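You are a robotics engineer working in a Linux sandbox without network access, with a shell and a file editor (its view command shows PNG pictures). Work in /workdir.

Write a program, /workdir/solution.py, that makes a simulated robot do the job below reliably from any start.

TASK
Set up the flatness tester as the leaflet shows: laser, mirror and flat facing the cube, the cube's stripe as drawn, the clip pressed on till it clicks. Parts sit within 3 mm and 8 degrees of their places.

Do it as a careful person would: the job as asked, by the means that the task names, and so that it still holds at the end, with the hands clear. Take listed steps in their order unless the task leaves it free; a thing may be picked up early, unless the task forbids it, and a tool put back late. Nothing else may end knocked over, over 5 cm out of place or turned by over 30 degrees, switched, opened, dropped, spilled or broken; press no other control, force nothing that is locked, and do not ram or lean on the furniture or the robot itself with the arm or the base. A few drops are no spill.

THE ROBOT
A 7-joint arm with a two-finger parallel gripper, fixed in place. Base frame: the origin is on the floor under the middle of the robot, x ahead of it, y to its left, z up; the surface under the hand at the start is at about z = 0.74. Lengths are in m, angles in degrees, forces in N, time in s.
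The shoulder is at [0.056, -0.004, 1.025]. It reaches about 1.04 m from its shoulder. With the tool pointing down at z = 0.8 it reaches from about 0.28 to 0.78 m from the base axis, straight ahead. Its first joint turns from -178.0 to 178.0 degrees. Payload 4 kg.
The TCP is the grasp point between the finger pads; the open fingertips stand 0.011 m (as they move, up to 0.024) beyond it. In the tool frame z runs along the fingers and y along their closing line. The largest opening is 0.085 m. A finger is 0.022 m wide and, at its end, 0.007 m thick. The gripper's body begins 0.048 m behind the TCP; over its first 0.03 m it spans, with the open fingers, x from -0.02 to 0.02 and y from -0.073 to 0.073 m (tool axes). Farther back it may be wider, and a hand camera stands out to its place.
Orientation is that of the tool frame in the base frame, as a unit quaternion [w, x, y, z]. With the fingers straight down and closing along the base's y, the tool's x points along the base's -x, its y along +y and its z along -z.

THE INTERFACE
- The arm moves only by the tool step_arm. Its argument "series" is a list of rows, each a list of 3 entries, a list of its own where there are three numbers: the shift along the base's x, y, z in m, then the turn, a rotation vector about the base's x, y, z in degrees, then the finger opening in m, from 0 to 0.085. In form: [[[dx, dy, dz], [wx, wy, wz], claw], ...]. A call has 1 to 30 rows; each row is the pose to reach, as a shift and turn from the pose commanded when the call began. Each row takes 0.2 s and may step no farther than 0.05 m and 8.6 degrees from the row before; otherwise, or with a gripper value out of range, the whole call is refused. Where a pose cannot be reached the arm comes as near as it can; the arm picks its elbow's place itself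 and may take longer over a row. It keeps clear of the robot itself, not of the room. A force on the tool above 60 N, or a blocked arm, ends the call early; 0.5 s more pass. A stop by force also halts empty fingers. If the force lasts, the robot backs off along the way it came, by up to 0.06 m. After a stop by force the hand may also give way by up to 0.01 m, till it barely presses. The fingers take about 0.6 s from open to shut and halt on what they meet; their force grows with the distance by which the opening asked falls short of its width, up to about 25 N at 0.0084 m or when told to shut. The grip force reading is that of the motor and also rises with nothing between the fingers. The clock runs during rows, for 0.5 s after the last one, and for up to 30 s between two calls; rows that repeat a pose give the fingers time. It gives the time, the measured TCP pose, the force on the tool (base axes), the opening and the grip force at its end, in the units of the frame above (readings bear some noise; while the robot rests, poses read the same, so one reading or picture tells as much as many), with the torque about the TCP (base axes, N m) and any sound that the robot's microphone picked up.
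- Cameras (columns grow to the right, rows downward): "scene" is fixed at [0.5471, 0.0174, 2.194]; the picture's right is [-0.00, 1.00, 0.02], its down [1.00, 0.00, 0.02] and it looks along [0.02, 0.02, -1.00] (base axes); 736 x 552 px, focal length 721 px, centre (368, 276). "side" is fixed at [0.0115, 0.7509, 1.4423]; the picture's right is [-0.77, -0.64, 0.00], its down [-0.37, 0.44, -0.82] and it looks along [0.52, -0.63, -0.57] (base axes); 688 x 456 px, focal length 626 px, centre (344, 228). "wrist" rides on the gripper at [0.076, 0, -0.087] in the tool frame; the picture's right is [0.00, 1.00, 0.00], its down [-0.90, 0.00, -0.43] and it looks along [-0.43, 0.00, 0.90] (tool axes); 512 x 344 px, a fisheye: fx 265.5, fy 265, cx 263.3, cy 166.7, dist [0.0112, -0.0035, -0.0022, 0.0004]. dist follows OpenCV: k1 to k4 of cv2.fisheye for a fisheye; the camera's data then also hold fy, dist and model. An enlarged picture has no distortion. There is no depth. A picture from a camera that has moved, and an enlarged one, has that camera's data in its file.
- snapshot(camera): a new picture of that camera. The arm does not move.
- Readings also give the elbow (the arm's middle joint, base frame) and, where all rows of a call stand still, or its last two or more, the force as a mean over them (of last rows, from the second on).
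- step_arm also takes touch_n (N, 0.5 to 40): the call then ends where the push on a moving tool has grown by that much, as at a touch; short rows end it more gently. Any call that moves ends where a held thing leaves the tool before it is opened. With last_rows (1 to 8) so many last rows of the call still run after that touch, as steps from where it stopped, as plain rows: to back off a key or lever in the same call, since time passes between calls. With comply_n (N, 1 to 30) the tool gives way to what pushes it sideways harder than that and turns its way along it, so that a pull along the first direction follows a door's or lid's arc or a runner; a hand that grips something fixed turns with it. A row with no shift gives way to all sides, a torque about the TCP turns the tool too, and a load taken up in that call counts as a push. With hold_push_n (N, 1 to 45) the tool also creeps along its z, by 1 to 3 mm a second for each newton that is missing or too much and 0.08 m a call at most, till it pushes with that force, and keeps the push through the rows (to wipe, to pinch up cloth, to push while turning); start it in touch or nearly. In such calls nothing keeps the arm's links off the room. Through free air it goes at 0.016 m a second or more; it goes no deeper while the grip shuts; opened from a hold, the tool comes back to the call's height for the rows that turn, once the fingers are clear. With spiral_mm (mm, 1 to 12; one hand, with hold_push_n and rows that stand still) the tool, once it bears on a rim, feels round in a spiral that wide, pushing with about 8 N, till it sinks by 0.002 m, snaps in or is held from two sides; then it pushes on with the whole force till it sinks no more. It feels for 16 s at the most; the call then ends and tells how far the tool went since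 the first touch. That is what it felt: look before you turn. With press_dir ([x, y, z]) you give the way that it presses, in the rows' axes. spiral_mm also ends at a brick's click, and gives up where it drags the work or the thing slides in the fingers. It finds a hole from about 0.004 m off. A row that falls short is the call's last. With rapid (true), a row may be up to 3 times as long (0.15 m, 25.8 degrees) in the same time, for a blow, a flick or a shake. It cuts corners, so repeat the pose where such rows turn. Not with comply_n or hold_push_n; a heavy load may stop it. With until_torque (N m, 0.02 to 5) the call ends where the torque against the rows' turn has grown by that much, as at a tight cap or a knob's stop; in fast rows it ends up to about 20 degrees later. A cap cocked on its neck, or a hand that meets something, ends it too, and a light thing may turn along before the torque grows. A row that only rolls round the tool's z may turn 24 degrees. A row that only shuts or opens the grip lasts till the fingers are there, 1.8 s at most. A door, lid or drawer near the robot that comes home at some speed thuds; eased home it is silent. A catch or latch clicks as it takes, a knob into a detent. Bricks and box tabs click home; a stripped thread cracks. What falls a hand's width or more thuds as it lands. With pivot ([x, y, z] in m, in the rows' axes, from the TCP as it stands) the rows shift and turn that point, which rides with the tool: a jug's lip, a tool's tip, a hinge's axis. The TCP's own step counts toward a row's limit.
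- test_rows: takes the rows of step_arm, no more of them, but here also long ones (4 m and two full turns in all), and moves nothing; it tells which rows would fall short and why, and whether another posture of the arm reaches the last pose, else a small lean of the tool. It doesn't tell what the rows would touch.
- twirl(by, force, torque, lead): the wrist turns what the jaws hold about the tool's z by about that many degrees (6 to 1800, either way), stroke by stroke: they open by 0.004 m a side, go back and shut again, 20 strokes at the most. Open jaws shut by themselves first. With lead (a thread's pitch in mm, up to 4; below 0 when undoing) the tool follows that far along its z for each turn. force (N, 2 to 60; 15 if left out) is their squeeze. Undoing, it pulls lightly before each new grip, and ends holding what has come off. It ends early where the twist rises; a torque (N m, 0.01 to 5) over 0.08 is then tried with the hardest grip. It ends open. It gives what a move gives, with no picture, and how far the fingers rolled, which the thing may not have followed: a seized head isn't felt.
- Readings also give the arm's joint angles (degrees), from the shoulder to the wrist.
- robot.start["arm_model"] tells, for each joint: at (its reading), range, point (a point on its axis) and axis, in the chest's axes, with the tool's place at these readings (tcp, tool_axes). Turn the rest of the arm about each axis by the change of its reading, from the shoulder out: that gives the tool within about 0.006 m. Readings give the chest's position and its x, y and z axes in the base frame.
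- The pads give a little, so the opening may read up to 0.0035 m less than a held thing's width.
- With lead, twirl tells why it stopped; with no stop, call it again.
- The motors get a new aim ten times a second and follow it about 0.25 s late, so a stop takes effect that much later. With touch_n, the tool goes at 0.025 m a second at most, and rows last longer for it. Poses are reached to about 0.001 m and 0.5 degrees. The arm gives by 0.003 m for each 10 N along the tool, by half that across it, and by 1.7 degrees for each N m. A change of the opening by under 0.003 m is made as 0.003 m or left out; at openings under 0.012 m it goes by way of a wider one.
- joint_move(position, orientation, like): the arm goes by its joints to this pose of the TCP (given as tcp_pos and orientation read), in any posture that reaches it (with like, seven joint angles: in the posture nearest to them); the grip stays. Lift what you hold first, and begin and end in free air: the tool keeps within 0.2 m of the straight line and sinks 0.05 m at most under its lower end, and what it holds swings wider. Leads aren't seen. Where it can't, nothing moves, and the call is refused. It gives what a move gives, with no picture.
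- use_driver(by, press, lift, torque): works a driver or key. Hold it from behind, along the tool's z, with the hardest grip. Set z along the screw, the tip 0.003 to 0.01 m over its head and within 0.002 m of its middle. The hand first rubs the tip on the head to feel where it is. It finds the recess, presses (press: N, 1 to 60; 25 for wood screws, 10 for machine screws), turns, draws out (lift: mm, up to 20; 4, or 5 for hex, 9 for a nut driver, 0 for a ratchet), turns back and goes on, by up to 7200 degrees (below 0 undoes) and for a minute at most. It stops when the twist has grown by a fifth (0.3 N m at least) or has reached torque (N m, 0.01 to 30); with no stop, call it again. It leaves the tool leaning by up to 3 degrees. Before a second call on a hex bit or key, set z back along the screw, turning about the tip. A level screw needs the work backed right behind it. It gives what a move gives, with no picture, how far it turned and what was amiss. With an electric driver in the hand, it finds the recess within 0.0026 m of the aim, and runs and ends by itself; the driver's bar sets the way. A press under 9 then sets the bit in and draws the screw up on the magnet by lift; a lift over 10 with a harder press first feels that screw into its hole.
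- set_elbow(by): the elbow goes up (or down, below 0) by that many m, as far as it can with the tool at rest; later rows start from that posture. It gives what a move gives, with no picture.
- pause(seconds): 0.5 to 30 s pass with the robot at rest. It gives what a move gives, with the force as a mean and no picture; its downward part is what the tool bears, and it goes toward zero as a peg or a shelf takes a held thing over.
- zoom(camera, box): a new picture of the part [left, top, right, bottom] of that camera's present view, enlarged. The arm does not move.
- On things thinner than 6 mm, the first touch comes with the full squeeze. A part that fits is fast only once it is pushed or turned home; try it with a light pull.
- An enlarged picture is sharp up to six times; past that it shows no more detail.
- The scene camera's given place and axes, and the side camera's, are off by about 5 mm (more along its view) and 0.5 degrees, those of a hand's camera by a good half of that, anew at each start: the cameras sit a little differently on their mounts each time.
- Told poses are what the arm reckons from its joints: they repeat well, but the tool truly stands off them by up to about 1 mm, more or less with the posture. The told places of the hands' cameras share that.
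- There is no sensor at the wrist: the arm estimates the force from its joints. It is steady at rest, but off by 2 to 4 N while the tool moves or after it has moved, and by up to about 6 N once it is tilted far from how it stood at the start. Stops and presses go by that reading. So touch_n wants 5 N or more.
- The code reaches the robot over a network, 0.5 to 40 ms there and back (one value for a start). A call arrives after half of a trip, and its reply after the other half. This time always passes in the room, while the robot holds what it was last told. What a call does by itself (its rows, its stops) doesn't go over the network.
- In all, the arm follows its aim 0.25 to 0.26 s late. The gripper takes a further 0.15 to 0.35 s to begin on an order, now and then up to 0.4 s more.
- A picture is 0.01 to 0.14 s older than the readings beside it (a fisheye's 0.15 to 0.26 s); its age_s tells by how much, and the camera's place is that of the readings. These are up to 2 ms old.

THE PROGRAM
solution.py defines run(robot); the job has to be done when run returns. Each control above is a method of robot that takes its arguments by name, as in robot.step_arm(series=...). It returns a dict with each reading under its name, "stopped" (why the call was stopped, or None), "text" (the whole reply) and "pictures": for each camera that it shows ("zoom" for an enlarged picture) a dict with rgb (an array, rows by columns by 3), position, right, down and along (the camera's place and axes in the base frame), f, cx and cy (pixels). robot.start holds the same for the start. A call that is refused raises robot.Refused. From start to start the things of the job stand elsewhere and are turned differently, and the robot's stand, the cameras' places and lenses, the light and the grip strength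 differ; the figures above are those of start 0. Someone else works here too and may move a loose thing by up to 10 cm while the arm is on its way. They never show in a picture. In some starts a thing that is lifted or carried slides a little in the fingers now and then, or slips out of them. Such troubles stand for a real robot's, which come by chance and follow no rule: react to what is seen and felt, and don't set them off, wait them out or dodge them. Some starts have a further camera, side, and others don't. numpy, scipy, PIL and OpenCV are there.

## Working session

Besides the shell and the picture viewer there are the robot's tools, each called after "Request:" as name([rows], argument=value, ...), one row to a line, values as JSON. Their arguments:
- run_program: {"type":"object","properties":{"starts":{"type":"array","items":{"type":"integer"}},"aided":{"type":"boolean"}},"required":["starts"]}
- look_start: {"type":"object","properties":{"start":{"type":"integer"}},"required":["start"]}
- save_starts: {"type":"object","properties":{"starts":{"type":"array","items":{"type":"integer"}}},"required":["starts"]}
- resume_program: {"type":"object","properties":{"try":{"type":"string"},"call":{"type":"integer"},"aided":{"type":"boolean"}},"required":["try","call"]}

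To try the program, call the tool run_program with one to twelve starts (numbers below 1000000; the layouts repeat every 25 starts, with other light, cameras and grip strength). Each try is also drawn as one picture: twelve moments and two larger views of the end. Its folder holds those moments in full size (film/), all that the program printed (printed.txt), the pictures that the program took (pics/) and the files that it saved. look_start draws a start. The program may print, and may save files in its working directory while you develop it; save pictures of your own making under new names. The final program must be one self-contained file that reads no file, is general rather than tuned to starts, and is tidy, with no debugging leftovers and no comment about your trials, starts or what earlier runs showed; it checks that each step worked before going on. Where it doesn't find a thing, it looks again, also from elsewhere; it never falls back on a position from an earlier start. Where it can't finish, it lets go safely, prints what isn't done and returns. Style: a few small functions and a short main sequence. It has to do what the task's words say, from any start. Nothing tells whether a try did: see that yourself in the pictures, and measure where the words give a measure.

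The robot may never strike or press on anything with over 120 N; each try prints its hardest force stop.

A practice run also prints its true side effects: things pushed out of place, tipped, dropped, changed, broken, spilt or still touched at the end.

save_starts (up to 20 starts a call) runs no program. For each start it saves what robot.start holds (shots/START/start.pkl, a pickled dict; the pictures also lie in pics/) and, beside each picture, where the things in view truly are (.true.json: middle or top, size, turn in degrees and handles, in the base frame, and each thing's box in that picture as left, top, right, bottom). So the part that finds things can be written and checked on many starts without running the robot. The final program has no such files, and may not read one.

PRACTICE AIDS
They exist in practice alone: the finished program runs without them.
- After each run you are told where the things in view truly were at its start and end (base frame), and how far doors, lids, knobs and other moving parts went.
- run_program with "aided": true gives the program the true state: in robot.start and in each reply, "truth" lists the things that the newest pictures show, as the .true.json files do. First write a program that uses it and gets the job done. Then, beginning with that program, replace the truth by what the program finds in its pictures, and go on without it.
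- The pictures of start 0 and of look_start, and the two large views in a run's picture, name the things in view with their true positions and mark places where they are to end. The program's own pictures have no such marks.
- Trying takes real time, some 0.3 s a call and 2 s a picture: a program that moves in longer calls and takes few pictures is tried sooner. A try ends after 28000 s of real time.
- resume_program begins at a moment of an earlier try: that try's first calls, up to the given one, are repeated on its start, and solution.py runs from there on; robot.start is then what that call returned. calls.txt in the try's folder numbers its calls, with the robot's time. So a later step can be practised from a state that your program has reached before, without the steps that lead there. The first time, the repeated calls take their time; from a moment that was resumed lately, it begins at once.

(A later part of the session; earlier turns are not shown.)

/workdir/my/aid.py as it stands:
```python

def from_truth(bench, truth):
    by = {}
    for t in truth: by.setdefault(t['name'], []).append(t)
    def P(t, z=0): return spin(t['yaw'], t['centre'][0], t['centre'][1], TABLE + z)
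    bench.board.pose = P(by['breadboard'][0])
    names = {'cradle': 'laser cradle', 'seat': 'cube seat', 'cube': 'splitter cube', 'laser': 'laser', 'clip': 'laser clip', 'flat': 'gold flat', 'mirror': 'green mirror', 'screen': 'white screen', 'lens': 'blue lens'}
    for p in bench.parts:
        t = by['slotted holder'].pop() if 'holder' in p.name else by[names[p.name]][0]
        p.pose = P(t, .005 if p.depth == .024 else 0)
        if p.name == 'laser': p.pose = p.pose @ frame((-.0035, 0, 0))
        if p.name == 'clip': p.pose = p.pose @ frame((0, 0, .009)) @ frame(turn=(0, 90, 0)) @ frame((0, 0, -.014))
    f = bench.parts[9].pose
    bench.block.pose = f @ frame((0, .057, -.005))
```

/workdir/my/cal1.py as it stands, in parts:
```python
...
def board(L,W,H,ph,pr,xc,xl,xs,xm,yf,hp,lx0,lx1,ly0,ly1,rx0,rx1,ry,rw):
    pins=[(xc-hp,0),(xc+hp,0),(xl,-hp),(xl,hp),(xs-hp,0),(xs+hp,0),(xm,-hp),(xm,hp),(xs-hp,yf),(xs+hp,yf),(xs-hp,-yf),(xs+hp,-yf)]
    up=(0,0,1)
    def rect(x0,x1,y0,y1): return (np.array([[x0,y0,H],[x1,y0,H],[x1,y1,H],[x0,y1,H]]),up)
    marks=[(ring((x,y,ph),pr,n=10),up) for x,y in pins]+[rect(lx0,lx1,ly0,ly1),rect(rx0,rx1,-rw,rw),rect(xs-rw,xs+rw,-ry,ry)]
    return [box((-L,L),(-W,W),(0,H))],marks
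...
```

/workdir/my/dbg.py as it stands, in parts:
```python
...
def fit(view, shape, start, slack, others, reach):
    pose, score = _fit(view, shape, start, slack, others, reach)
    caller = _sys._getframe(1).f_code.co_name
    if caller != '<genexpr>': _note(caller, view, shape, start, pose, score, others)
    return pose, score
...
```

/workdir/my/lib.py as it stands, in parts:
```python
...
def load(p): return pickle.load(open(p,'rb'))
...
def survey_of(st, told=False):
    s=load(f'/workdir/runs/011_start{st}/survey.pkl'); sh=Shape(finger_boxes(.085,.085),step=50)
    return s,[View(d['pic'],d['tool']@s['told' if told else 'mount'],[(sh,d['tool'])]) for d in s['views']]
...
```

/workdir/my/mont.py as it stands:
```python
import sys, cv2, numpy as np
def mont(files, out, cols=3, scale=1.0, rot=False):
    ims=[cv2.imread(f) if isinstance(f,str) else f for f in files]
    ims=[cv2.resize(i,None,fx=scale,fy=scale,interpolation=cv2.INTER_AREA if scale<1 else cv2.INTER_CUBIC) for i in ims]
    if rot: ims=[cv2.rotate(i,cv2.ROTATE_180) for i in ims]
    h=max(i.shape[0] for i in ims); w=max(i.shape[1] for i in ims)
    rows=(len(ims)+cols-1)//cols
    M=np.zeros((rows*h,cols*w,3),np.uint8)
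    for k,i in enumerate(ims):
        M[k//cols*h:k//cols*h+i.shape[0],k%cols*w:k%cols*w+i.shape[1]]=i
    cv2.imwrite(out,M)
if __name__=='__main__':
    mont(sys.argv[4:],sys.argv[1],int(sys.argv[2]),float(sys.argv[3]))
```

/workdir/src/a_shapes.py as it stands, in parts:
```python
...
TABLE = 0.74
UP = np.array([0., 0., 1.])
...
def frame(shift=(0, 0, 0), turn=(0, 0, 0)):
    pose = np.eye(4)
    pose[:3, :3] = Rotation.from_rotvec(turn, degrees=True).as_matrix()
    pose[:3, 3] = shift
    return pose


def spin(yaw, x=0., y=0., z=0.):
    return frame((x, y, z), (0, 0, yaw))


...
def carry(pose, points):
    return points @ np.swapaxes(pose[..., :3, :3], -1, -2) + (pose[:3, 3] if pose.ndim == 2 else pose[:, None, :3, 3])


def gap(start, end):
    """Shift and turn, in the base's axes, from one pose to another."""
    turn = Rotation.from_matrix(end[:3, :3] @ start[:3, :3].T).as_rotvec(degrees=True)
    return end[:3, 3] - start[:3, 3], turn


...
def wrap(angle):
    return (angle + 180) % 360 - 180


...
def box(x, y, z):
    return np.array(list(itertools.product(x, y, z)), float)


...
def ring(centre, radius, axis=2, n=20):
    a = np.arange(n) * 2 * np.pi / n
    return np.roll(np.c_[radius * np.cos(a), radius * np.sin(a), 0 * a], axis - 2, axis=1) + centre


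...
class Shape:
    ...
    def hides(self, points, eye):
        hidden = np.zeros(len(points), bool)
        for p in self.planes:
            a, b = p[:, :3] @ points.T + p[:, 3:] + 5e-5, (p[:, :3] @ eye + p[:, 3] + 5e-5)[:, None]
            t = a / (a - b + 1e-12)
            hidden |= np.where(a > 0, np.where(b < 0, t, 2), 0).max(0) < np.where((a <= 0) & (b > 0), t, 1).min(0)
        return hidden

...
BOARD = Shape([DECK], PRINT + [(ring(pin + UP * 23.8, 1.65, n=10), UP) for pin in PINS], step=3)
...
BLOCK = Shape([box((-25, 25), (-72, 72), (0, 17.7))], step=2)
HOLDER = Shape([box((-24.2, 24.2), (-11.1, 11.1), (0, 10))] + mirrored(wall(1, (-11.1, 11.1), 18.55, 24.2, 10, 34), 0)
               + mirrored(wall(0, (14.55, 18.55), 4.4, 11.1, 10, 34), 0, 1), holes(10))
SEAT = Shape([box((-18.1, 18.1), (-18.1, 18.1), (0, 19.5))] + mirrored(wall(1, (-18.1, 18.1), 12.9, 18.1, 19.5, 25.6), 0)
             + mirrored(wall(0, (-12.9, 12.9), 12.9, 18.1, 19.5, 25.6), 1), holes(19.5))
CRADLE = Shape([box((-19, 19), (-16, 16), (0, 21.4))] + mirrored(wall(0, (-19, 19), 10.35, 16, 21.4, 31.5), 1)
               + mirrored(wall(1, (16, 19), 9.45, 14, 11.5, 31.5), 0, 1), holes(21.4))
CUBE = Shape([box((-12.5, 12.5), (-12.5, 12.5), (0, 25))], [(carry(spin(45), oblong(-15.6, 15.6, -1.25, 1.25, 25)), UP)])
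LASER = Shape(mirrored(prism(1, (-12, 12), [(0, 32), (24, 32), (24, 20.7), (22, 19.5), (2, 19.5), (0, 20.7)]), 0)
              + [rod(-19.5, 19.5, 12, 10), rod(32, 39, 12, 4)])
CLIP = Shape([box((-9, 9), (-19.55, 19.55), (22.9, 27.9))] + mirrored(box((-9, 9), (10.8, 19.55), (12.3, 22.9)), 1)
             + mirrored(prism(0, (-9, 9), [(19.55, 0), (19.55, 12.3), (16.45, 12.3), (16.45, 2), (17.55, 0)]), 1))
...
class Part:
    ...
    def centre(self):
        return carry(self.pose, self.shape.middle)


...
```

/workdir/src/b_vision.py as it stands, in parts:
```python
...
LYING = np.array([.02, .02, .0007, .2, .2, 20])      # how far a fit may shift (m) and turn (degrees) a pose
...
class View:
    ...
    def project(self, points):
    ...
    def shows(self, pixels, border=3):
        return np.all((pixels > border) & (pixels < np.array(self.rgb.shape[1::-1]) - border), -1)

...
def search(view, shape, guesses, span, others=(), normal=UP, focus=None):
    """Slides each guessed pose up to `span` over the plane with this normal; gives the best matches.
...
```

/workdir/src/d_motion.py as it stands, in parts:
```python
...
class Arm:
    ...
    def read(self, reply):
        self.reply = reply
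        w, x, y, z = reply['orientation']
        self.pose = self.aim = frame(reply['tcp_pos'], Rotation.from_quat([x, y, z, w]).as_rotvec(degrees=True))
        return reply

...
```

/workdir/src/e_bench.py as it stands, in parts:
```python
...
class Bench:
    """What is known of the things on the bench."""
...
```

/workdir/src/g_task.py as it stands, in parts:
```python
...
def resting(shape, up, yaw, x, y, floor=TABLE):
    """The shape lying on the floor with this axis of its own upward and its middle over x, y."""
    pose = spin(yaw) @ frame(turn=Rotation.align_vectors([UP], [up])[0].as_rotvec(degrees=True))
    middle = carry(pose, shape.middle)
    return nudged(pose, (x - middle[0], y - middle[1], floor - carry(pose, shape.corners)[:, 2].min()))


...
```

View /workdir/my/m1.png

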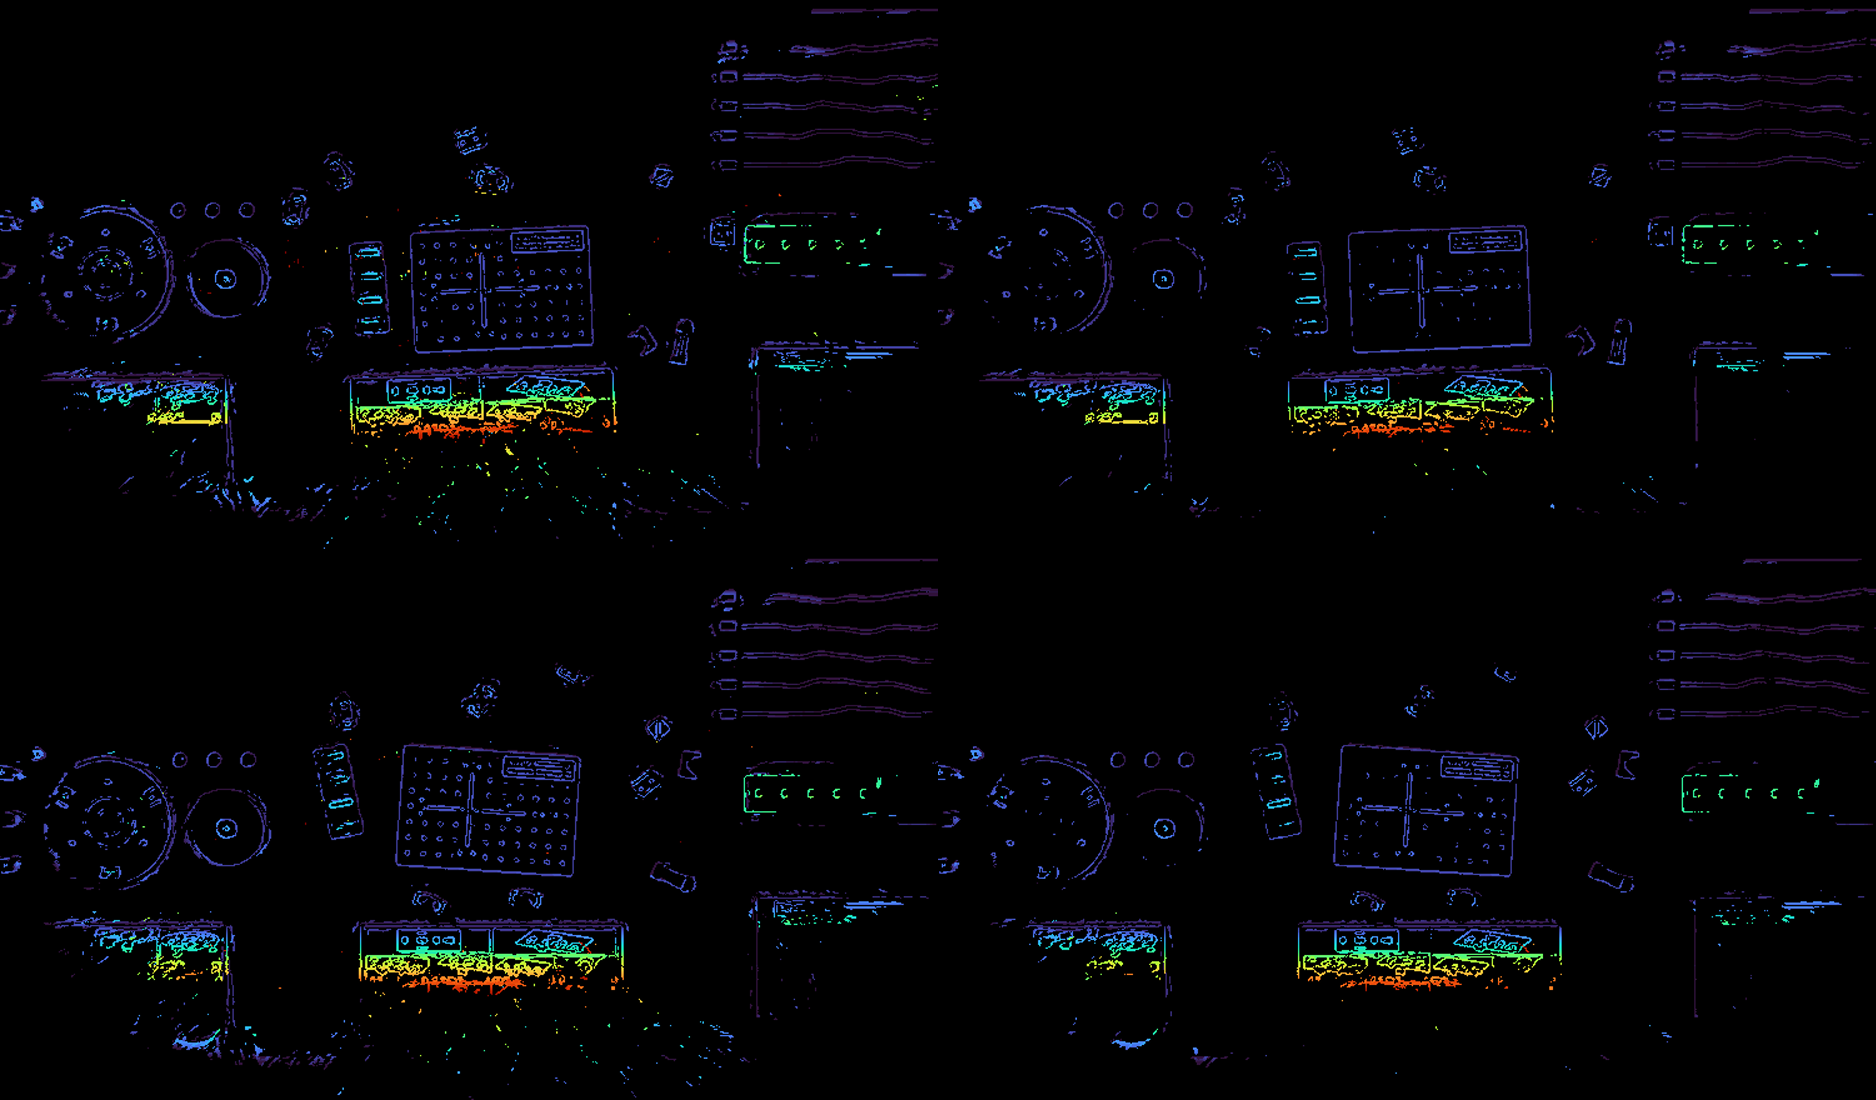

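```bash
cd /workdir; cat >> src/f_survey.py <<'E'


def best_views(views, point, radius):
    """The views that show the surroundings of a point, the sharpest and fullest first."""
    around, rated = point + ring((0, 0, 0), radius, n=12), []
    for view in views:
        shown = view.shows(view.project(around))
        for shape, at in view.blinds:
            shown &= ~shape.hides(carry(inv(at), around), carry(inv(at), view.eye))
        rated += [(norm(point - view.eye) / shown.mean() ** 2, view)] if shown.mean() > .5 else []
    return [view for _, view in sorted(rated, key=lambda r: r[0])]


def support(views, shape, pose, others):
    """A pose fitted to the best few views, and how well these agree with it."""
    best = best_views(views, carry(pose, shape.middle), shape.radius)[:4]
    if not best:
        return 0., pose
    pose = fit(best[0], shape, pose, LYING, others, shape.radius / 12)[0]
    return sum(fit(view, shape, pose, LYING / 20, others, 0)[1] for view in best) / (len(best) + .3), pose


def hunt(views, shape, rests, places, span, others, keep):
    """Tries resting poses round each of these places; gives the best supported ones, best first."""
    matches, distinct = [], []
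    for x, y, z in places:
        for view in best_views(views, np.array([x, y, z + shape.middle[2]]), shape.radius + span / 2)[:1]:
            matches += search(view, shape, [frame((x, y, z - TABLE)) @ rest for rest in rests], span)[:6]
    for _, pose in sorted(matches, key=lambda match: -match[0]):
        if len(distinct) < keep and sum(norm(carry(pose, shape.middle) - carry(p, shape.middle)) < .02 for p in distinct) < 2:
            distinct.append(pose)
    return sorted((support(views, shape, pose, others) for pose in distinct), key=lambda found: -found[0])
E
cat > my/t7.py <<'E'
exec(open('/workdir/my/lib.py').read())
for st in map(int,sys.argv[1:]):
    s,V=survey_of(st); b=Bench(); from_truth(b,s['truth']); print('== start',st)
    P=np.load(f'/tmp/P{st}.npy') if 0 else None
    t=time.time(); _,V0=survey_of(st,True)
    r=hunt(V0,BOARD,[spin(y,0,0,TABLE) for y in range(0,360,5)],box((.45,.7),(-.25,0,.25),[TABLE]),.14,(),6)
    print('board',[('%.2f'%a,int(1000*norm(p[:3,3]-b.board.pose[:3,3])),int(wrap(gap(p,b.board.pose)[1][2]))) for a,p in r],'%.1f'%(time.time()-t))
    places=box(np.arange(.33,.95,.08),np.arange(-.48,.7,.08),[TABLE])
    for name,shape,up,sym in (('block',BLOCK,UP,180),('cradle',CRADLE,UP,180),('seat',SEAT,UP,90),('cube',CUBE,UP,180),('laser',LASER,UP,180),('clip',CLIP,(1,0,0),360),('holder',HOLDER,UP,180)):
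        t=time.time(); true=[p for p in [b.block]+b.parts if p.shape is shape]
        r=hunt(V,shape,[resting(shape,up,y,0,0) for y in range(0,sym,10)],places,.045,(),8+4*len(true))
        def lab(p):
            d=[(norm(carry(p,shape.middle)-q.centre()),q) for q in [b.block]+b.parts]; e,q=min(d,key=lambda x:x[0])
            if q.shape is shape and e<.012: return 'OK%d/%d'%(e*1000,min(norm(gap(p@spin(k),q.pose)[1]) for k in range(0,360,90 if shape is SEAT else 180)) if shape is not CLIP else np.degrees(np.arccos(min(1,p[:3,2]@q.pose[:3,2]))))
            return q.name[-6:] if e<.03 else '-'
        print(name,' '.join('%.2f:%s'%(a,lab(p)) for a,p in r[:5+2*len(true)]),'%.1fs'%(time.time()-t))
E
(python3 my/t7.py 3 8 9 > /tmp/a.txt &  python3 my/t7.py 5 6 10 > /tmp/b.txt; wait); cat /tmp/a.txt /tmp/b.txt
```

```text
== start 3
board [('0.62', 5, 0), ('0.62', 5, 0), ('0.17', 179, 176), ('0.13', 175, 171), ('0.07', 406, -172), ('0.07', 405, -179)] 2.2
block 0.67:OK1/0 0.55:OK10/0 0.47:- 0.43:- 0.41:- 0.40:- 0.36:- 8.5s
cradle 0.40:OK0/0 0.40:OK0/0 0.27:holder 0.26:holder 0.26:clip 0.26:clip 0.25:- 10.7s
seat 0.61:OK1/0 0.56:OK1/0 0.42:- 0.37:- 0.36:- 0.28:- 0.28:- 6.1s
cube 0.52:OK0/0 0.51:OK0/0 0.34:seat 0.27:- 0.24:- 0.23:- 0.22:- 7.5s
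laser 0.51:OK1/0 0.50:OK1/0 0.27:holder 0.26:holder 0.26:clip 0.25:holder 0.25:holder 11.1s
clip 0.52:OK0/0 0.52:OK0/0 0.41:seat 0.35:- 0.35:seat 0.31:mirror 0.30:mirror 14.0s
holder 0.47:OK2/0 0.47:OK2/0 0.40:OK0/0 0.40:OK0/0 0.40:OK1/0 0.40:OK1/0 0.40:OK0/0 0.40:OK0/0 0.31:seat 0.30:seat 0.27:- 0.27:cradle 0.23:cradle 10.8s
== start 8
board [('0.66', 3, 0), ('0.43', 3, 179), ('0.30', 14, 179), ('0.29', 106, 179), ('0.09', 396, 177), ('0.07', 394, 174)] 2.3
block 0.64:OK2/0 0.51:OK8/0 0.47:- 0.40:- 0.40:- 0.37:- 0.36:- 8.0s
cradle 0.44:OK1/0 0.43:OK1/0 0.29:- 0.25:laser 0.24:- 0.23:laser 0.21:mirror 9.9s
seat 0.55:OK1/0 0.39:- 0.36:- 0.35:- 0.34:- 0.34:- 0.30:- 5.6s
cube 0.52:OK1/2 0.52:OK1/2 0.31:- 0.27:holder 0.25:- 0.24:- 0.23:- 7.1s
laser 0.52:OK1/0 0.52:OK1/0 0.27:holder 0.25:holder 0.25:holder 0.24:holder 0.24:- 9.9s
clip 0.51:OK1/0 0.51:OK1/0 0.42:seat 0.40:seat 0.35:- 0.33:mirror 0.28:- 13.6s
holder 0.47:OK1/0 0.47:OK1/0 0.46:OK0/0 0.46:OK0/1 0.42:OK1/0 0.42:OK1/0 0.40:OK1/1 0.40:OK0/0 0.30:- 0.24:laser 0.24:seat 0.23:seat 0.22:laser 11.2s
== start 9
board [('0.58', 6, 0), ('0.51', 3, -1), ('0.26', 111, -179), ('0.16', 132, 170), ('0.14', 204, 171), ('0.10', 419, -175)] 2.0
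block 0.72:OK1/0 0.56:OK10/0 0.53:lens 0.38:- 0.37:- 0.33:- 0.33:- 9.2s
cradle 0.40:OK0/0 0.40:OK0/0 0.28:- 0.26:holder 0.21:clip 0.20:flat 0.20:laser 11.6s
seat 0.51:OK0/0 0.51:OK0/0 0.36:- 0.34:- 0.33:- 0.25:- 0.25:flat 6.7s
cube 0.45:OK1/3 0.44:OK1/1 0.34:clip 0.34:clip 0.32:seat 0.31:seat 0.29:- 8.6s
laser 0.52:OK5/1 0.52:OK5/1 0.29:cradle 0.28:clip 0.27:clip 0.26:holder 0.25:mirror 12.4s
clip 0.42:OK1/1 0.42:OK1/1 0.35:seat 0.33:seat 0.31:screen 0.30:- 0.26: block 17.5s
holder 0.40:OK1/0 0.40:OK1/0 0.36:OK0/0 0.36:OK0/0 0.33:OK1/0 0.33:OK1/0 0.32:seat 0.30:OK0/0 0.30:OK0/0 0.24:seat 0.24:- 0.23:- 0.21:- 14.2s
== start 5
board [('0.65', 2, 0), ('0.61', 2, 0), ('0.29', 92, -179), ('0.29', 92, -179), ('0.28', 6, 4), ('0.12', 493, 172)] 2.3
block 0.55:OK10/0 0.55:OK10/0 0.48:- 0.42:- 0.38:- 0.38:- 0.38:- 9.0s
cradle 0.44:OK0/0 0.44:OK0/0 0.29:laser 0.29:- 0.28: block 0.25: block 0.23:flat 10.5s
seat 0.58:OK0/0 0.58:OK0/0 0.40:- 0.32:- 0.30:- 0.25:cube 0.24: block 6.0s
cube 0.50:OK0/0 0.50:OK0/0 0.35:- 0.33:- 0.30:- 0.30:- 0.27:clip 7.5s
laser 0.56:OK0/0 0.36:OK5/9 0.30:screen 0.30:holder 0.27:holder 0.26:- 0.26:holder 10.8s
clip 0.48:OK0/0 0.47:OK0/0 0.44:seat 0.40:seat 0.39:- 0.36:- 0.31:screen 14.0s
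holder 0.47:OK0/0 0.47:OK0/0 0.47:OK1/0 0.46:OK1/0 0.43:OK1/0 0.43:OK1/0 0.39:OK0/1 0.39:OK0/1 0.31:seat 0.30:- 0.28:seat 0.23:mirror 0.22:cradle 10.7s
== start 6
board [('0.59', 2, 0), ('0.59', 2, 0), ('0.35', 55, 179), ('0.34', 55, 179), ('0.14', 190, 178), ('0.09', 377, 172)] 2.3
block 0.72:OK0/0 0.60:screen 0.45:- 0.38:- 0.37:- 0.35:- 0.34:- 7.9s
cradle 0.46:OK1/3 0.45:OK0/0 0.37:- 0.30:- 0.24:mirror 0.23:laser 0.23:screen 9.7s
seat 0.57:OK1/0 0.57:OK1/0 0.38:- 0.32:- 0.32:- 0.30:- 0.28:holder 5.6s
cube 0.57:OK0/0 0.57:OK0/0 0.32:seat 0.32:- 0.31:holder 0.28:clip 0.26:holder 6.9s
laser 0.55:OK0/0 0.32:OK2/11 0.32:holder 0.29:- 0.29:- 0.27:holder 0.27:holder 10.0s
clip 0.52:OK0/0 0.52:OK0/0 0.35:seat 0.35:flat 0.35:seat 0.31:- 0.31:- 13.7s
holder 0.47:OK0/0 0.47:OK0/0 0.46:OK1/0 0.46:OK1/0 0.39:OK0/0 0.37:OK2/5 0.26:seat 0.26:laser 0.23:seat 0.23:- 0.23:cradle 0.22:flat 0.22:lens 11.5s
== start 10
board [('0.57', 2, 0), ('0.57', 2, 0), ('0.29', 30, 0), ('0.23', 121, 179), ('0.11', 229, -71), ('0.11', 241, -63)] 2.0
block 0.68:OK2/0 0.55:lens 0.42:- 0.42:- 0.40:- 0.40:- 0.34:- 9.3s
cradle 0.44:OK0/0 0.44:OK0/0 0.28:- 0.22:laser 0.21:mirror 0.21:laser 0.20:holder 11.5s
seat 0.58:OK0/0 0.58:OK0/0 0.36:- 0.31:- 0.31:- 0.30:- 0.24:- 6.8s
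cube 0.48:OK0/2 0.47:OK0/1 0.33:seat 0.32:- 0.26:laser 0.22:- 0.21:- 8.6s
laser 0.49:OK7/0 0.49:OK7/0 0.25:holder 0.24:holder 0.21:clip 0.21:holder 0.21:flat 12.6s
clip 0.45:OK0/1 0.32:seat 0.32:- 0.29:flat 0.25:- 0.25:lens 0.25:- 17.7s
holder 0.38:OK0/0 0.38:OK0/0 0.34:OK0/0 0.34:OK0/0 0.33:OK0/0 0.33:OK0/0 0.25:- 0.25:- 0.24:cradle 0.24:seat 0.22:mirror 0.21:clip 0.20:laser 14.0s
```

```bash
cd /workdir; ls; ls src my runs; wc -l src/*.py my/*.py; cat my/build.sh; cat src/a_shapes.py
```

```text
__pycache__
my
pics
runs
shots
solution.py
src
start0
my:
D0.pkl
aid.py
base.py
build.sh
cal1.py
dbg.py
e1.py
e2.py
e3.py
geo.py
lib.py
m1.png
m2.png
m3.png
m_block.png
m_clip.png
m_cradle.png
m_cube.png
m_holder.png
m_laser.png
m_seat.png
mont.py
ortho.py
parts.py
r1.py
r2.py
r3.py
t1.py
t2.py
t3.py
t4.py
t5.py
t6.py
t7.py
v1.py
v2.py
v3.py

runs:
002_start0
003_start7
004_start9
005_start0
006_start0
007_start0
008_start0
009_start0
010_start0
011_start1
011_start10
011_start11
011_start2
011_start3
011_start4
011_start5
011_start6
011_start7
011_start8
011_start9

src:
a_shapes.py
b_vision.py
c_plan.py
d_motion.py
e_bench.py
f_survey.py
g_task.py
  220 src/a_shapes.py
  151 src/b_vision.py
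  162 src/c_plan.py
  103 src/d_motion.py
   72 src/e_bench.py
   83 src/f_survey.py
  171 src/g_task.py
   14 my/aid.py
   65 my/base.py
   39 my/cal1.py
   57 my/dbg.py
   14 my/e1.py
   18 my/e2.py
   32 my/e3.py
  100 my/geo.py
   23 my/lib.py
   13 my/mont.py
   24 my/ortho.py
   77 my/parts.py
   19 my/r1.py
   15 my/r2.py
   20 my/r3.py
    8 my/t1.py
   12 my/t2.py
   25 my/t3.py
   13 my/t4.py
   11 my/t5.py
   11 my/t6.py
   16 my/t7.py
   15 my/v1.py
    8 my/v2.py
   20 my/v3.py
 1631 total
#!/bin/bash
cd /workdir; cat src/*.py "$@" > solution.py; python3 -m py_compile solution.py && wc -l solution.py
"""Sets up the flatness tester in the leaflet's order.

Parts are found and measured by fitting their edges to the hand camera's pictures. A grasp is chosen
that suits both where a part lies and where it goes; failing that, the part is first put down elsewhere.
Poses are 4 x 4 matrices in metres; the parts' drawings are in millimetres.
"""
import itertools

import cv2
import numpy as np
from numpy.linalg import inv, norm
from scipy import ndimage
from scipy.optimize import least_squares
from scipy.spatial import ConvexHull
from scipy.spatial.transform import Rotation

TABLE = 0.74
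UP = np.array([0., 0., 1.])


class Trouble(Exception):
    """A step went wrong; the text says how."""


# ---------------------------------------------------------------- poses

def frame(shift=(0, 0, 0), turn=(0, 0, 0)):
    pose = np.eye(4)
    pose[:3, :3] = Rotation.from_rotvec(turn, degrees=True).as_matrix()
    pose[:3, 3] = shift
    return pose


def spin(yaw, x=0., y=0., z=0.):
    return frame((x, y, z), (0, 0, yaw))


def raised(pose, by):
    return frame(UP * by) @ pose


def nudged(pose, shift=(0, 0, 0), turn=(0, 0, 0), about=(0, 0, 0)):
    """The pose shifted, and turned round one of its own points, all in the base's axes."""
    point = carry(pose, np.asarray(about, float))
    return frame(point + shift, turn) @ frame(-point) @ pose


def carry(pose, points):
    return points @ np.swapaxes(pose[..., :3, :3], -1, -2) + (pose[:3, 3] if pose.ndim == 2 else pose[:, None, :3, 3])


def gap(start, end):
    """Shift and turn, in the base's axes, from one pose to another."""
    turn = Rotation.from_matrix(end[:3, :3] @ start[:3, :3].T).as_rotvec(degrees=True)
    return end[:3, 3] - start[:3, 3], turn


def unit(v):
    return v / np.maximum(norm(v, axis=-1, keepdims=True), 1e-12)


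def dot(a, b):
    return np.sum(a * b, -1)


def wrap(angle):
    return (angle + 180) % 360 - 180


# ---------------------------------------------------------------- shapes

def box(x, y, z):
    return np.array(list(itertools.product(x, y, z)), float)


def prism(axis, span, outline):
    return np.array([np.roll([s, a, b], axis) for a, b in outline for s in span], float)


def ring(centre, radius, axis=2, n=20):
    a = np.arange(n) * 2 * np.pi / n
    return np.roll(np.c_[radius * np.cos(a), radius * np.sin(a), 0 * a], axis - 2, axis=1) + centre


def rod(x0, x1, z, radius):
    return np.vstack([ring((x, 0, z), radius, 0) for x in (x0, x1)])


def oblong(x0, x1, y0, y1, z):
    return np.array([[x0, y0, z], [x1, y0, z], [x1, y1, z], [x0, y1, z]], float)


def mirrored(solid, *axes):
    solids = [solid]
    for axis in axes:
        solids += [s * np.where(np.arange(3) == axis, -1, 1) for s in solids]
    return solids


def wall(axis, span, inner, outer, foot, top):
    """A wall that runs along x or y, with a lead-in on its inner top edge."""
    outline = [(inner, foot), (outer, foot), (outer, top), (inner + 1, top), (inner, top - 1.5)]
    return prism(axis, span, [p[::-1] for p in outline] if axis else outline)


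def holes(z):
    return [(ring((x, 0, z), 3.55), UP) for x in (-11, 11)]


class Shape:
    """Convex solids and flat marks, with sample points along every edge that a picture can show."""

    def __init__(self, solids, marks=(), step=1.):
        self.solids = [s / 1000 for s in solids]
        self.corners = np.vstack(self.solids)
        self.low, self.high = self.corners.min(0), self.corners.max(0)
        self.middle, self.radius = (self.low + self.high) / 2, norm(self.high - self.low) / 2
        hulls = [ConvexHull(s) for s in self.solids]
        self.planes = [np.unique(h.equations.round(7), axis=0) for h in hulls]
        edges = [(*h.points[np.delete(h.simplices[f], k)], h.equations[f, :3], h.equations[g, :3])
                 for h in hulls for (f, k), g in np.ndenumerate(h.neighbors)
                 if g > f and h.equations[f, :3] @ h.equations[g, :3] < .9995]
        edges += [(a / 1000, b / 1000, np.array(normal), np.array(normal))
                  for loop, normal in marks for a, b in zip(loop, np.roll(loop, 1, 0))]
        samples = [(a + (b - a) * (k + .5) / n, unit(b - a), n1, n2) for a, b, n1, n2 in edges
                   for n in [max(1, round(norm(b - a) * 1000 / step))] for k in range(n)]
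        points, along, n1, n2 = np.array(samples).transpose(1, 0, 2)
        around = np.array([self.contains(points + 1.2e-4 * (np.cos(a) * n1 + np.sin(a) * np.cross(along, n1)))
                           for a in np.radians(np.arange(15, 360, 30))])
        flush = (around.sum(0) == 6) & ((around != np.roll(around, 1, 0)).sum(0) == 2) & (dot(n1, n2) < .85)
        keep = ~flush & ~around.all(0)
        self.points, self.along, self.n1, self.n2 = points[keep], along[keep], n1[keep], n2[keep]
        self.is_mark = dot(self.n1, self.n2) > .9995
        self.is_round = (dot(self.n1, self.n2) > .85) & ~self.is_mark

    def contains(self, points):
        return np.any([(points @ p[:, :3].T + p[:, 3]).max(1) < 0 for p in self.planes], 0)

    def hides(self, points, eye):
        hidden = np.zeros(len(points), bool)
        for p in self.planes:
            a, b = p[:, :3] @ points.T + p[:, 3:] + 5e-5, (p[:, :3] @ eye + p[:, 3] + 5e-5)[:, None]
            t = a / (a - b + 1e-12)
            hidden |= np.where(a > 0, np.where(b < 0, t, 2), 0).max(0) < np.where((a <= 0) & (b > 0), t, 1).min(0)
        return hidden

    def visible(self, pose, eye, others=()):
        """Indices of the edge points in sight of the eye, given other (shape, pose) pairs."""
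        own_eye = carry(inv(pose), eye)
        front1, front2 = dot(own_eye - self.points, self.n1) > 0, dot(own_eye - self.points, self.n2) > 0
        seen = np.flatnonzero(np.where(self.is_round, front1 != front2, front1 | front2))
        seen = seen[~self.hides(self.points[seen], own_eye)]
        middle = carry(pose, self.middle)
        for shape, at in others:
            if norm(np.cross(carry(at, shape.middle) - eye, unit(middle - eye))) < shape.radius + self.radius:
                seen = seen[~shape.hides(carry(inv(at) @ pose, self.points[seen]), carry(inv(at), eye))]
        return seen


# The board's places as the leaflet shows them from above, the laser at -x: x and y in mm, turn in degrees.
PLACES = {'cradle': (-98, 0, 0), 'seat': (30, 0, 0), 'flat': (30, 70, 0), 'mirror': (108, 0, -90),
          'screen': (30, -70, 0), 'lens': (-33, 0, 90)}
PINS = [carry(spin(turn, x, y), np.array([side, 0, 0])) for x, y, turn in PLACES.values() for side in (-11, 11)]
DECK = box((-139.6, 139.6), (-94.7, 94.7), (0, 16))
PRINT = [(oblong(*sides, 16), UP) for sides in ((-134.1, -19.85, -89.25, -58), (-60, 97, -.75, .75),
                                                (29.25, 30.75, -59.1, 59.1))]
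GRID = [(ring(hole, radius, n=8), UP) for hole in box(range(-125, 126, 25), range(-75, 76, 25), [16])
        for radius in (1.95, 2.38) if hole[0] > -20 or hole[1] > -60]
BOARD = Shape([DECK], PRINT + [(ring(pin + UP * 23.8, 1.65, n=10), UP) for pin in PINS], step=3)
BOARD_CLOSE = Shape([DECK], PRINT + GRID, step=1.5)
BLOCK = Shape([box((-25, 25), (-72, 72), (0, 17.7))], step=2)
HOLDER = Shape([box((-24.2, 24.2), (-11.1, 11.1), (0, 10))] + mirrored(wall(1, (-11.1, 11.1), 18.55, 24.2, 10, 34), 0)
               + mirrored(wall(0, (14.55, 18.55), 4.4, 11.1, 10, 34), 0, 1), holes(10))
SEAT = Shape([box((-18.1, 18.1), (-18.1, 18.1), (0, 19.5))] + mirrored(wall(1, (-18.1, 18.1), 12.9, 18.1, 19.5, 25.6), 0)
             + mirrored(wall(0, (-12.9, 12.9), 12.9, 18.1, 19.5, 25.6), 1), holes(19.5))
CRADLE = Shape([box((-19, 19), (-16, 16), (0, 21.4))] + mirrored(wall(0, (-19, 19), 10.35, 16, 21.4, 31.5), 1)
               + mirrored(wall(1, (16, 19), 9.45, 14, 11.5, 31.5), 0, 1), holes(21.4))
CUBE = Shape([box((-12.5, 12.5), (-12.5, 12.5), (0, 25))], [(carry(spin(45), oblong(-15.6, 15.6, -1.25, 1.25, 25)), UP)])
LASER = Shape(mirrored(prism(1, (-12, 12), [(0, 32), (24, 32), (24, 20.7), (22, 19.5), (2, 19.5), (0, 20.7)]), 0)
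              + [rod(-19.5, 19.5, 12, 10), rod(32, 39, 12, 4)])
CLIP = Shape([box((-9, 9), (-19.55, 19.55), (22.9, 27.9))] + mirrored(box((-9, 9), (10.8, 19.55), (12.3, 22.9)), 1)
             + mirrored(prism(0, (-9, 9), [(19.55, 0), (19.55, 12.3), (16.45, 12.3), (16.45, 2), (17.55, 0)]), 1))
SLAB = box((-18, 18), (-4, 4), (0, 46))
FACED_PLATE = Shape([SLAB], [(ring((0, -4.1, 22), 12.5, 1, 48), (0, -1, 0))])
CLEAR_PLATE = Shape([SLAB], [(ring((0, 4.1 * side, 22), 12.5, 1, 48), (0, side, 0)) for side in (-1, 1)])


class Part:
    """A thing on the bench. It goes on `host` at `place`, sinking `depth` into it; `turns` are the turns
    about its z that leave it alike, and `grip_cost` rates gripping it along its x, y and z."""

    def __init__(self, name, shape, host=None, place=None, depth=0., turns=(0, 180), grip_cost=(0, 0, 0)):
        self.name, self.shape, self.host, self.place, self.depth = name, shape, host, place, depth
        self.turns, self.grip_cost = turns, grip_cost
        self.pose, self.fitted = None, False

    def goals(self):
        return [self.host.pose @ self.place @ spin(turn) for turn in self.turns]

    def centre(self):
        return carry(self.pose, self.shape.middle)


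def leaflet_steps(board):
    """The parts in the order of the leaflet's steps 2 to 8."""
    def pinned(name, shape, place):
        x, y, turn = PLACES[place]
        return Part(name, shape, board, spin(turn, x / 1000, y / 1000, .016), .008, grip_cost=(0, .6, 0))

    cradle, seat = pinned('cradle', CRADLE, 'cradle'), pinned('seat', SEAT, 'seat')
    holders = {name: pinned(name + ' holder', HOLDER, name) for name in ('flat', 'mirror', 'screen', 'lens')}
    plates = [Part(name, FACED_PLATE if faced else CLEAR_PLATE, holder, frame(UP * .01), .024,
                   (0,) if faced else (0, 180), (0, 2, 0))
              for (name, holder), faced in zip(holders.items(), (True, True, False, False))]
    return [cradle, seat,
            Part('cube', CUBE, seat, frame(UP * .0195), .006),
            Part('laser', LASER, cradle, frame(UP * .0194), .012, (0,)),
            Part('clip', CLIP, cradle, frame(UP * .0192), .0123, grip_cost=(2, 0, 2)),
            *holders.values(), *plates]
```

```bash
cd /workdir; cat src/b_vision.py
```

```text
# ---------------------------------------------------------------- pictures

LYING = np.array([.02, .02, .0007, .2, .2, 20])      # how far a fit may shift (m) and turn (degrees) a pose
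LOOSE = np.array([.005, .005, .005, 6, 6, 6])


def camera_pose(picture):
    axes = np.array([picture['right'], picture['down'], picture['along']]).T
    return frame(picture['position'], Rotation.from_matrix(axes).as_rotvec(degrees=True))


class View:
    """A picture with the pose of its camera and the (shape, pose) pairs that are always in its way."""

    def __init__(self, picture, pose, blinds=()):
        self.picture, self.pose, self.eye, self.rgb = picture, pose, pose[:3, 3], picture['rgb']
        self.blinds, self.slopes = blinds, None

    def project(self, points):
        lens, seen = self.picture, (points - self.eye) @ self.pose[:3, :3]
        if 'dist' in lens:
            angle = np.arctan2(norm(seen[..., :2], axis=-1, keepdims=True), seen[..., 2:])
            bend = 1 + sum(k * angle ** (2 * i + 2) for i, k in enumerate(lens['dist']))
            flat = unit(seen[..., :2]) * angle * bend
        else:
            flat = seen[..., :2] / np.maximum(seen[..., 2:], 1e-3)
        return flat * (lens['f'], lens.get('fy', lens['f'])) + (lens['cx'] - .5, lens['cy'] - .5)

    def rays(self, pixels):
        flat = (pixels + .5 - (self.picture['cx'], self.picture['cy'])) / self.picture['f']
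        return np.concatenate([flat, np.ones_like(flat[..., :1])], -1) @ self.pose[:3, :3].T

    def shows(self, pixels, border=3):
        return np.all((pixels > border) & (pixels < np.array(self.rgb.shape[1::-1]) - border), -1)

    def pixel_size(self, point):
        return norm(point - self.eye) / self.picture['f']

    def patch(self, centre, half, pixel):
        """An undistorted view aimed at a point, `half` metres to each side, `pixel` metres a pixel."""
        n, pose = 2 * int(half / pixel), self.pose.copy()
        pose[:3, 2] = unit(centre - self.eye)
        pose[:3, 0] = unit(np.cross(pose[:3, 1], pose[:3, 2]))
        pose[:3, 1] = np.cross(pose[:3, 2], pose[:3, 0])
        view = View({'rgb': None, 'f': norm(centre - self.eye) / pixel, 'cx': n / 2, 'cy': n / 2}, pose, self.blinds)
        source = self.project(self.eye + view.rays(np.dstack(np.mgrid[:n, :n][::-1]))).astype(np.float32)
        smooth = cv2.GaussianBlur(self.rgb, (0, 0), max(.4 * pixel / self.pixel_size(centre), .3))
        view.rgb = cv2.remap(smooth, source, None, cv2.INTER_CUBIC, borderMode=cv2.BORDER_REPLICATE)
        return view

    def gradients(self):
        if self.slopes is None:
            self.slopes = gradients(self.rgb)
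        return self.slopes

    def outline(self, shape, pose, others=()):
        """The edge points in the picture: their indices, pixels and normals."""
        seen = shape.visible(pose, self.eye, [*others, *self.blinds])
        pixels = self.project(carry(pose, shape.points[seen]))
        along = self.project(carry(pose, shape.points[seen] + 1e-4 * shape.along[seen])) - pixels
        ok = self.shows(pixels) & (norm(along, axis=1) > .25e-4 / self.pixel_size(pose[:3, 3]))
        return seen[ok], pixels[ok], unit(along[ok])[:, ::-1] * (1, -1)


def gradients(rgb):
    smooth = cv2.GaussianBlur(rgb.astype(np.float32), (0, 0), .8)
    level = 64 * np.sqrt(cv2.blur(smooth.mean(2), (21, 21)) + 6)[..., None]
    return cv2.Scharr(smooth, -1, 1, 0) / level, cv2.Scharr(smooth, -1, 0, 1) / level


def edge_field(gx, gy, faint=.08):
    """Two channels that tell the edges' direction but neither their sign nor, much, their strength."""
    xx, yy, xy = dot(gx, gx), dot(gy, gy), dot(gx, gy)
    return np.dstack([xx - yy, 2 * xy]) / (xx + yy + faint ** 2)[..., None]


def edge_offsets(view, pixels, normals, reach):
    """How far along each normal the picture's nearest clear edge lies, in pixels; nan where there is none."""
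    steps, along = np.arange(-reach, reach + .1, .5), normals[:, ::-1] * (1, -1)
    if not len(pixels):
        return np.zeros(0)
    lines = [(pixels[:, None] + steps[:, None] * normals[:, None] + k * along[:, None]).astype(np.float32)
             for k in (-1.5, 0, 1.5)]
    gx, gy = (sum(cv2.remap(g, line, None, cv2.INTER_LINEAR) for line in lines) / 3 for g in view.gradients())
    across, askew = (norm(gx * d[:, :1, None] + gy * d[:, 1:, None], axis=2) for d in (normals, along))
    before, here, after = across[:, :-2], across[:, 1:-1], across[:, 2:]
    peak = (here > before) & (here >= after) & (here > 2.5 * askew[:, 1:-1]) & (here > .07)
    merit = peak * np.sqrt(np.minimum(here, .4)) / (1 + (2 * steps[1:-1] / reach) ** 2)
    best = np.arange(len(pixels)), merit.argmax(1)
    fine = .25 * (before - after)[best] / np.minimum((before - 2 * here + after)[best], -1e-9)
    return np.where(merit[best] > 0, steps[1:-1][best[1]] + fine, np.nan)


def agreement(view, shape, pose, others=()):
    """The share of the shape's visible edges that the picture bears out."""
    _, pixels, normals = view.outline(shape, pose, others)
    close = np.abs(edge_offsets(view, pixels, normals, 3)) < max(.8, .00017 / view.pixel_size(pose[:3, 3]))
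    return close.sum() / (len(close) + 5)


def fit(view, shape, start, slack, others, reach):
    """Moves a pose till the shape's edges lie on the picture's. Gives the pose and its agreement."""
    def moved(x):
        return nudged(start, x[:3] * slack[:3], x[3:] * slack[3:], shape.middle)

    x, pixel = np.zeros(6), view.pixel_size(carry(start, shape.middle))
    for span in np.geomspace(max(reach / pixel, 3), 2.5, 6):
        seen, pixels, normals = view.outline(shape, moved(x), others)
        offsets = edge_offsets(view, pixels, normals, span)
        found = np.isfinite(offsets)
        if found.sum() < 15:
            return start, 0.
        points, normals, offsets = shape.points[seen[found]], normals[found], offsets[found]
        slope = np.array([dot(view.project(carry(moved(x + d), points)) - pixels[found], normals)
                          for d in np.eye(6) * 1e-4]).T / 1e-4
        step = np.zeros(6)
        for _ in range(5):
            weight = 200 / len(points) / (span / 3) ** 2 / (1 + ((offsets - slope @ step) / (span / 5)) ** 2)
            step = np.linalg.solve(slope.T * weight @ slope + np.eye(6), slope.T * weight @ offsets - x)
        x += step
    return moved(x), agreement(view, shape, moved(x), others)


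def search(view, shape, guesses, span, others=(), normal=UP, focus=None):
    """Slides each guessed pose up to `span` over the plane with this normal; gives the best matches.
    `focus` is the centre and radius of the piece of the shape to go by, if not all of it."""
    centre, radius = focus or (np.mean([carry(pose, shape.middle) for pose in guesses], 0), shape.radius)
    pixel = max(radius / (120 if focus else 42), .7 * view.pixel_size(centre))
    patch = view.patch(centre, 1.15 * radius + span + 4 * pixel, pixel)
    field = cv2.GaussianBlur(edge_field(*patch.gradients()), (0, 0), .6)
    margin, matches = int(span / pixel), []
    for pose in guesses:
        _, pixels, normals = patch.outline(shape, pose, others)
        inner = patch.shows(pixels, margin + 1)
        cell, (nx, ny) = np.rint(pixels[inner]).astype(int) - margin, normals[inner].T
        stencil = np.zeros((len(field) - 2 * margin,) * 2 + (2,), np.float32)
        stencil[cell[:, 1], cell[:, 0]] = np.c_[nx * nx - ny * ny, 2 * nx * ny]
        scores = cv2.matchTemplate(field, stencil, cv2.TM_CCORR) / (dot(stencil, stencil).sum() + 20)
        _, score, _, where = cv2.minMaxLoc(scores)
        ray = patch.rays(patch.project(centre) + where - margin)
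        matches.append((score, nudged(pose, patch.eye + ray * dot(centre - patch.eye, normal) / dot(ray, normal) - centre)))
    return sorted(matches, key=lambda match: -match[0])



def measure(view, shape, guesses, span, slack, others=(), **how):
    """The best fit from the guesses' best matches: a pose and its agreement."""
    starts = [start for _, start in search(view, shape, guesses, span, others, **how)[:3]]
    reaches = (.0006, .0012) if 'focus' in how else (shape.radius / 40, shape.radius / 16)
    return max((fit(view, shape, start, slack, others, reach) for start in starts for reach in reaches), key=lambda f: f[1])
```

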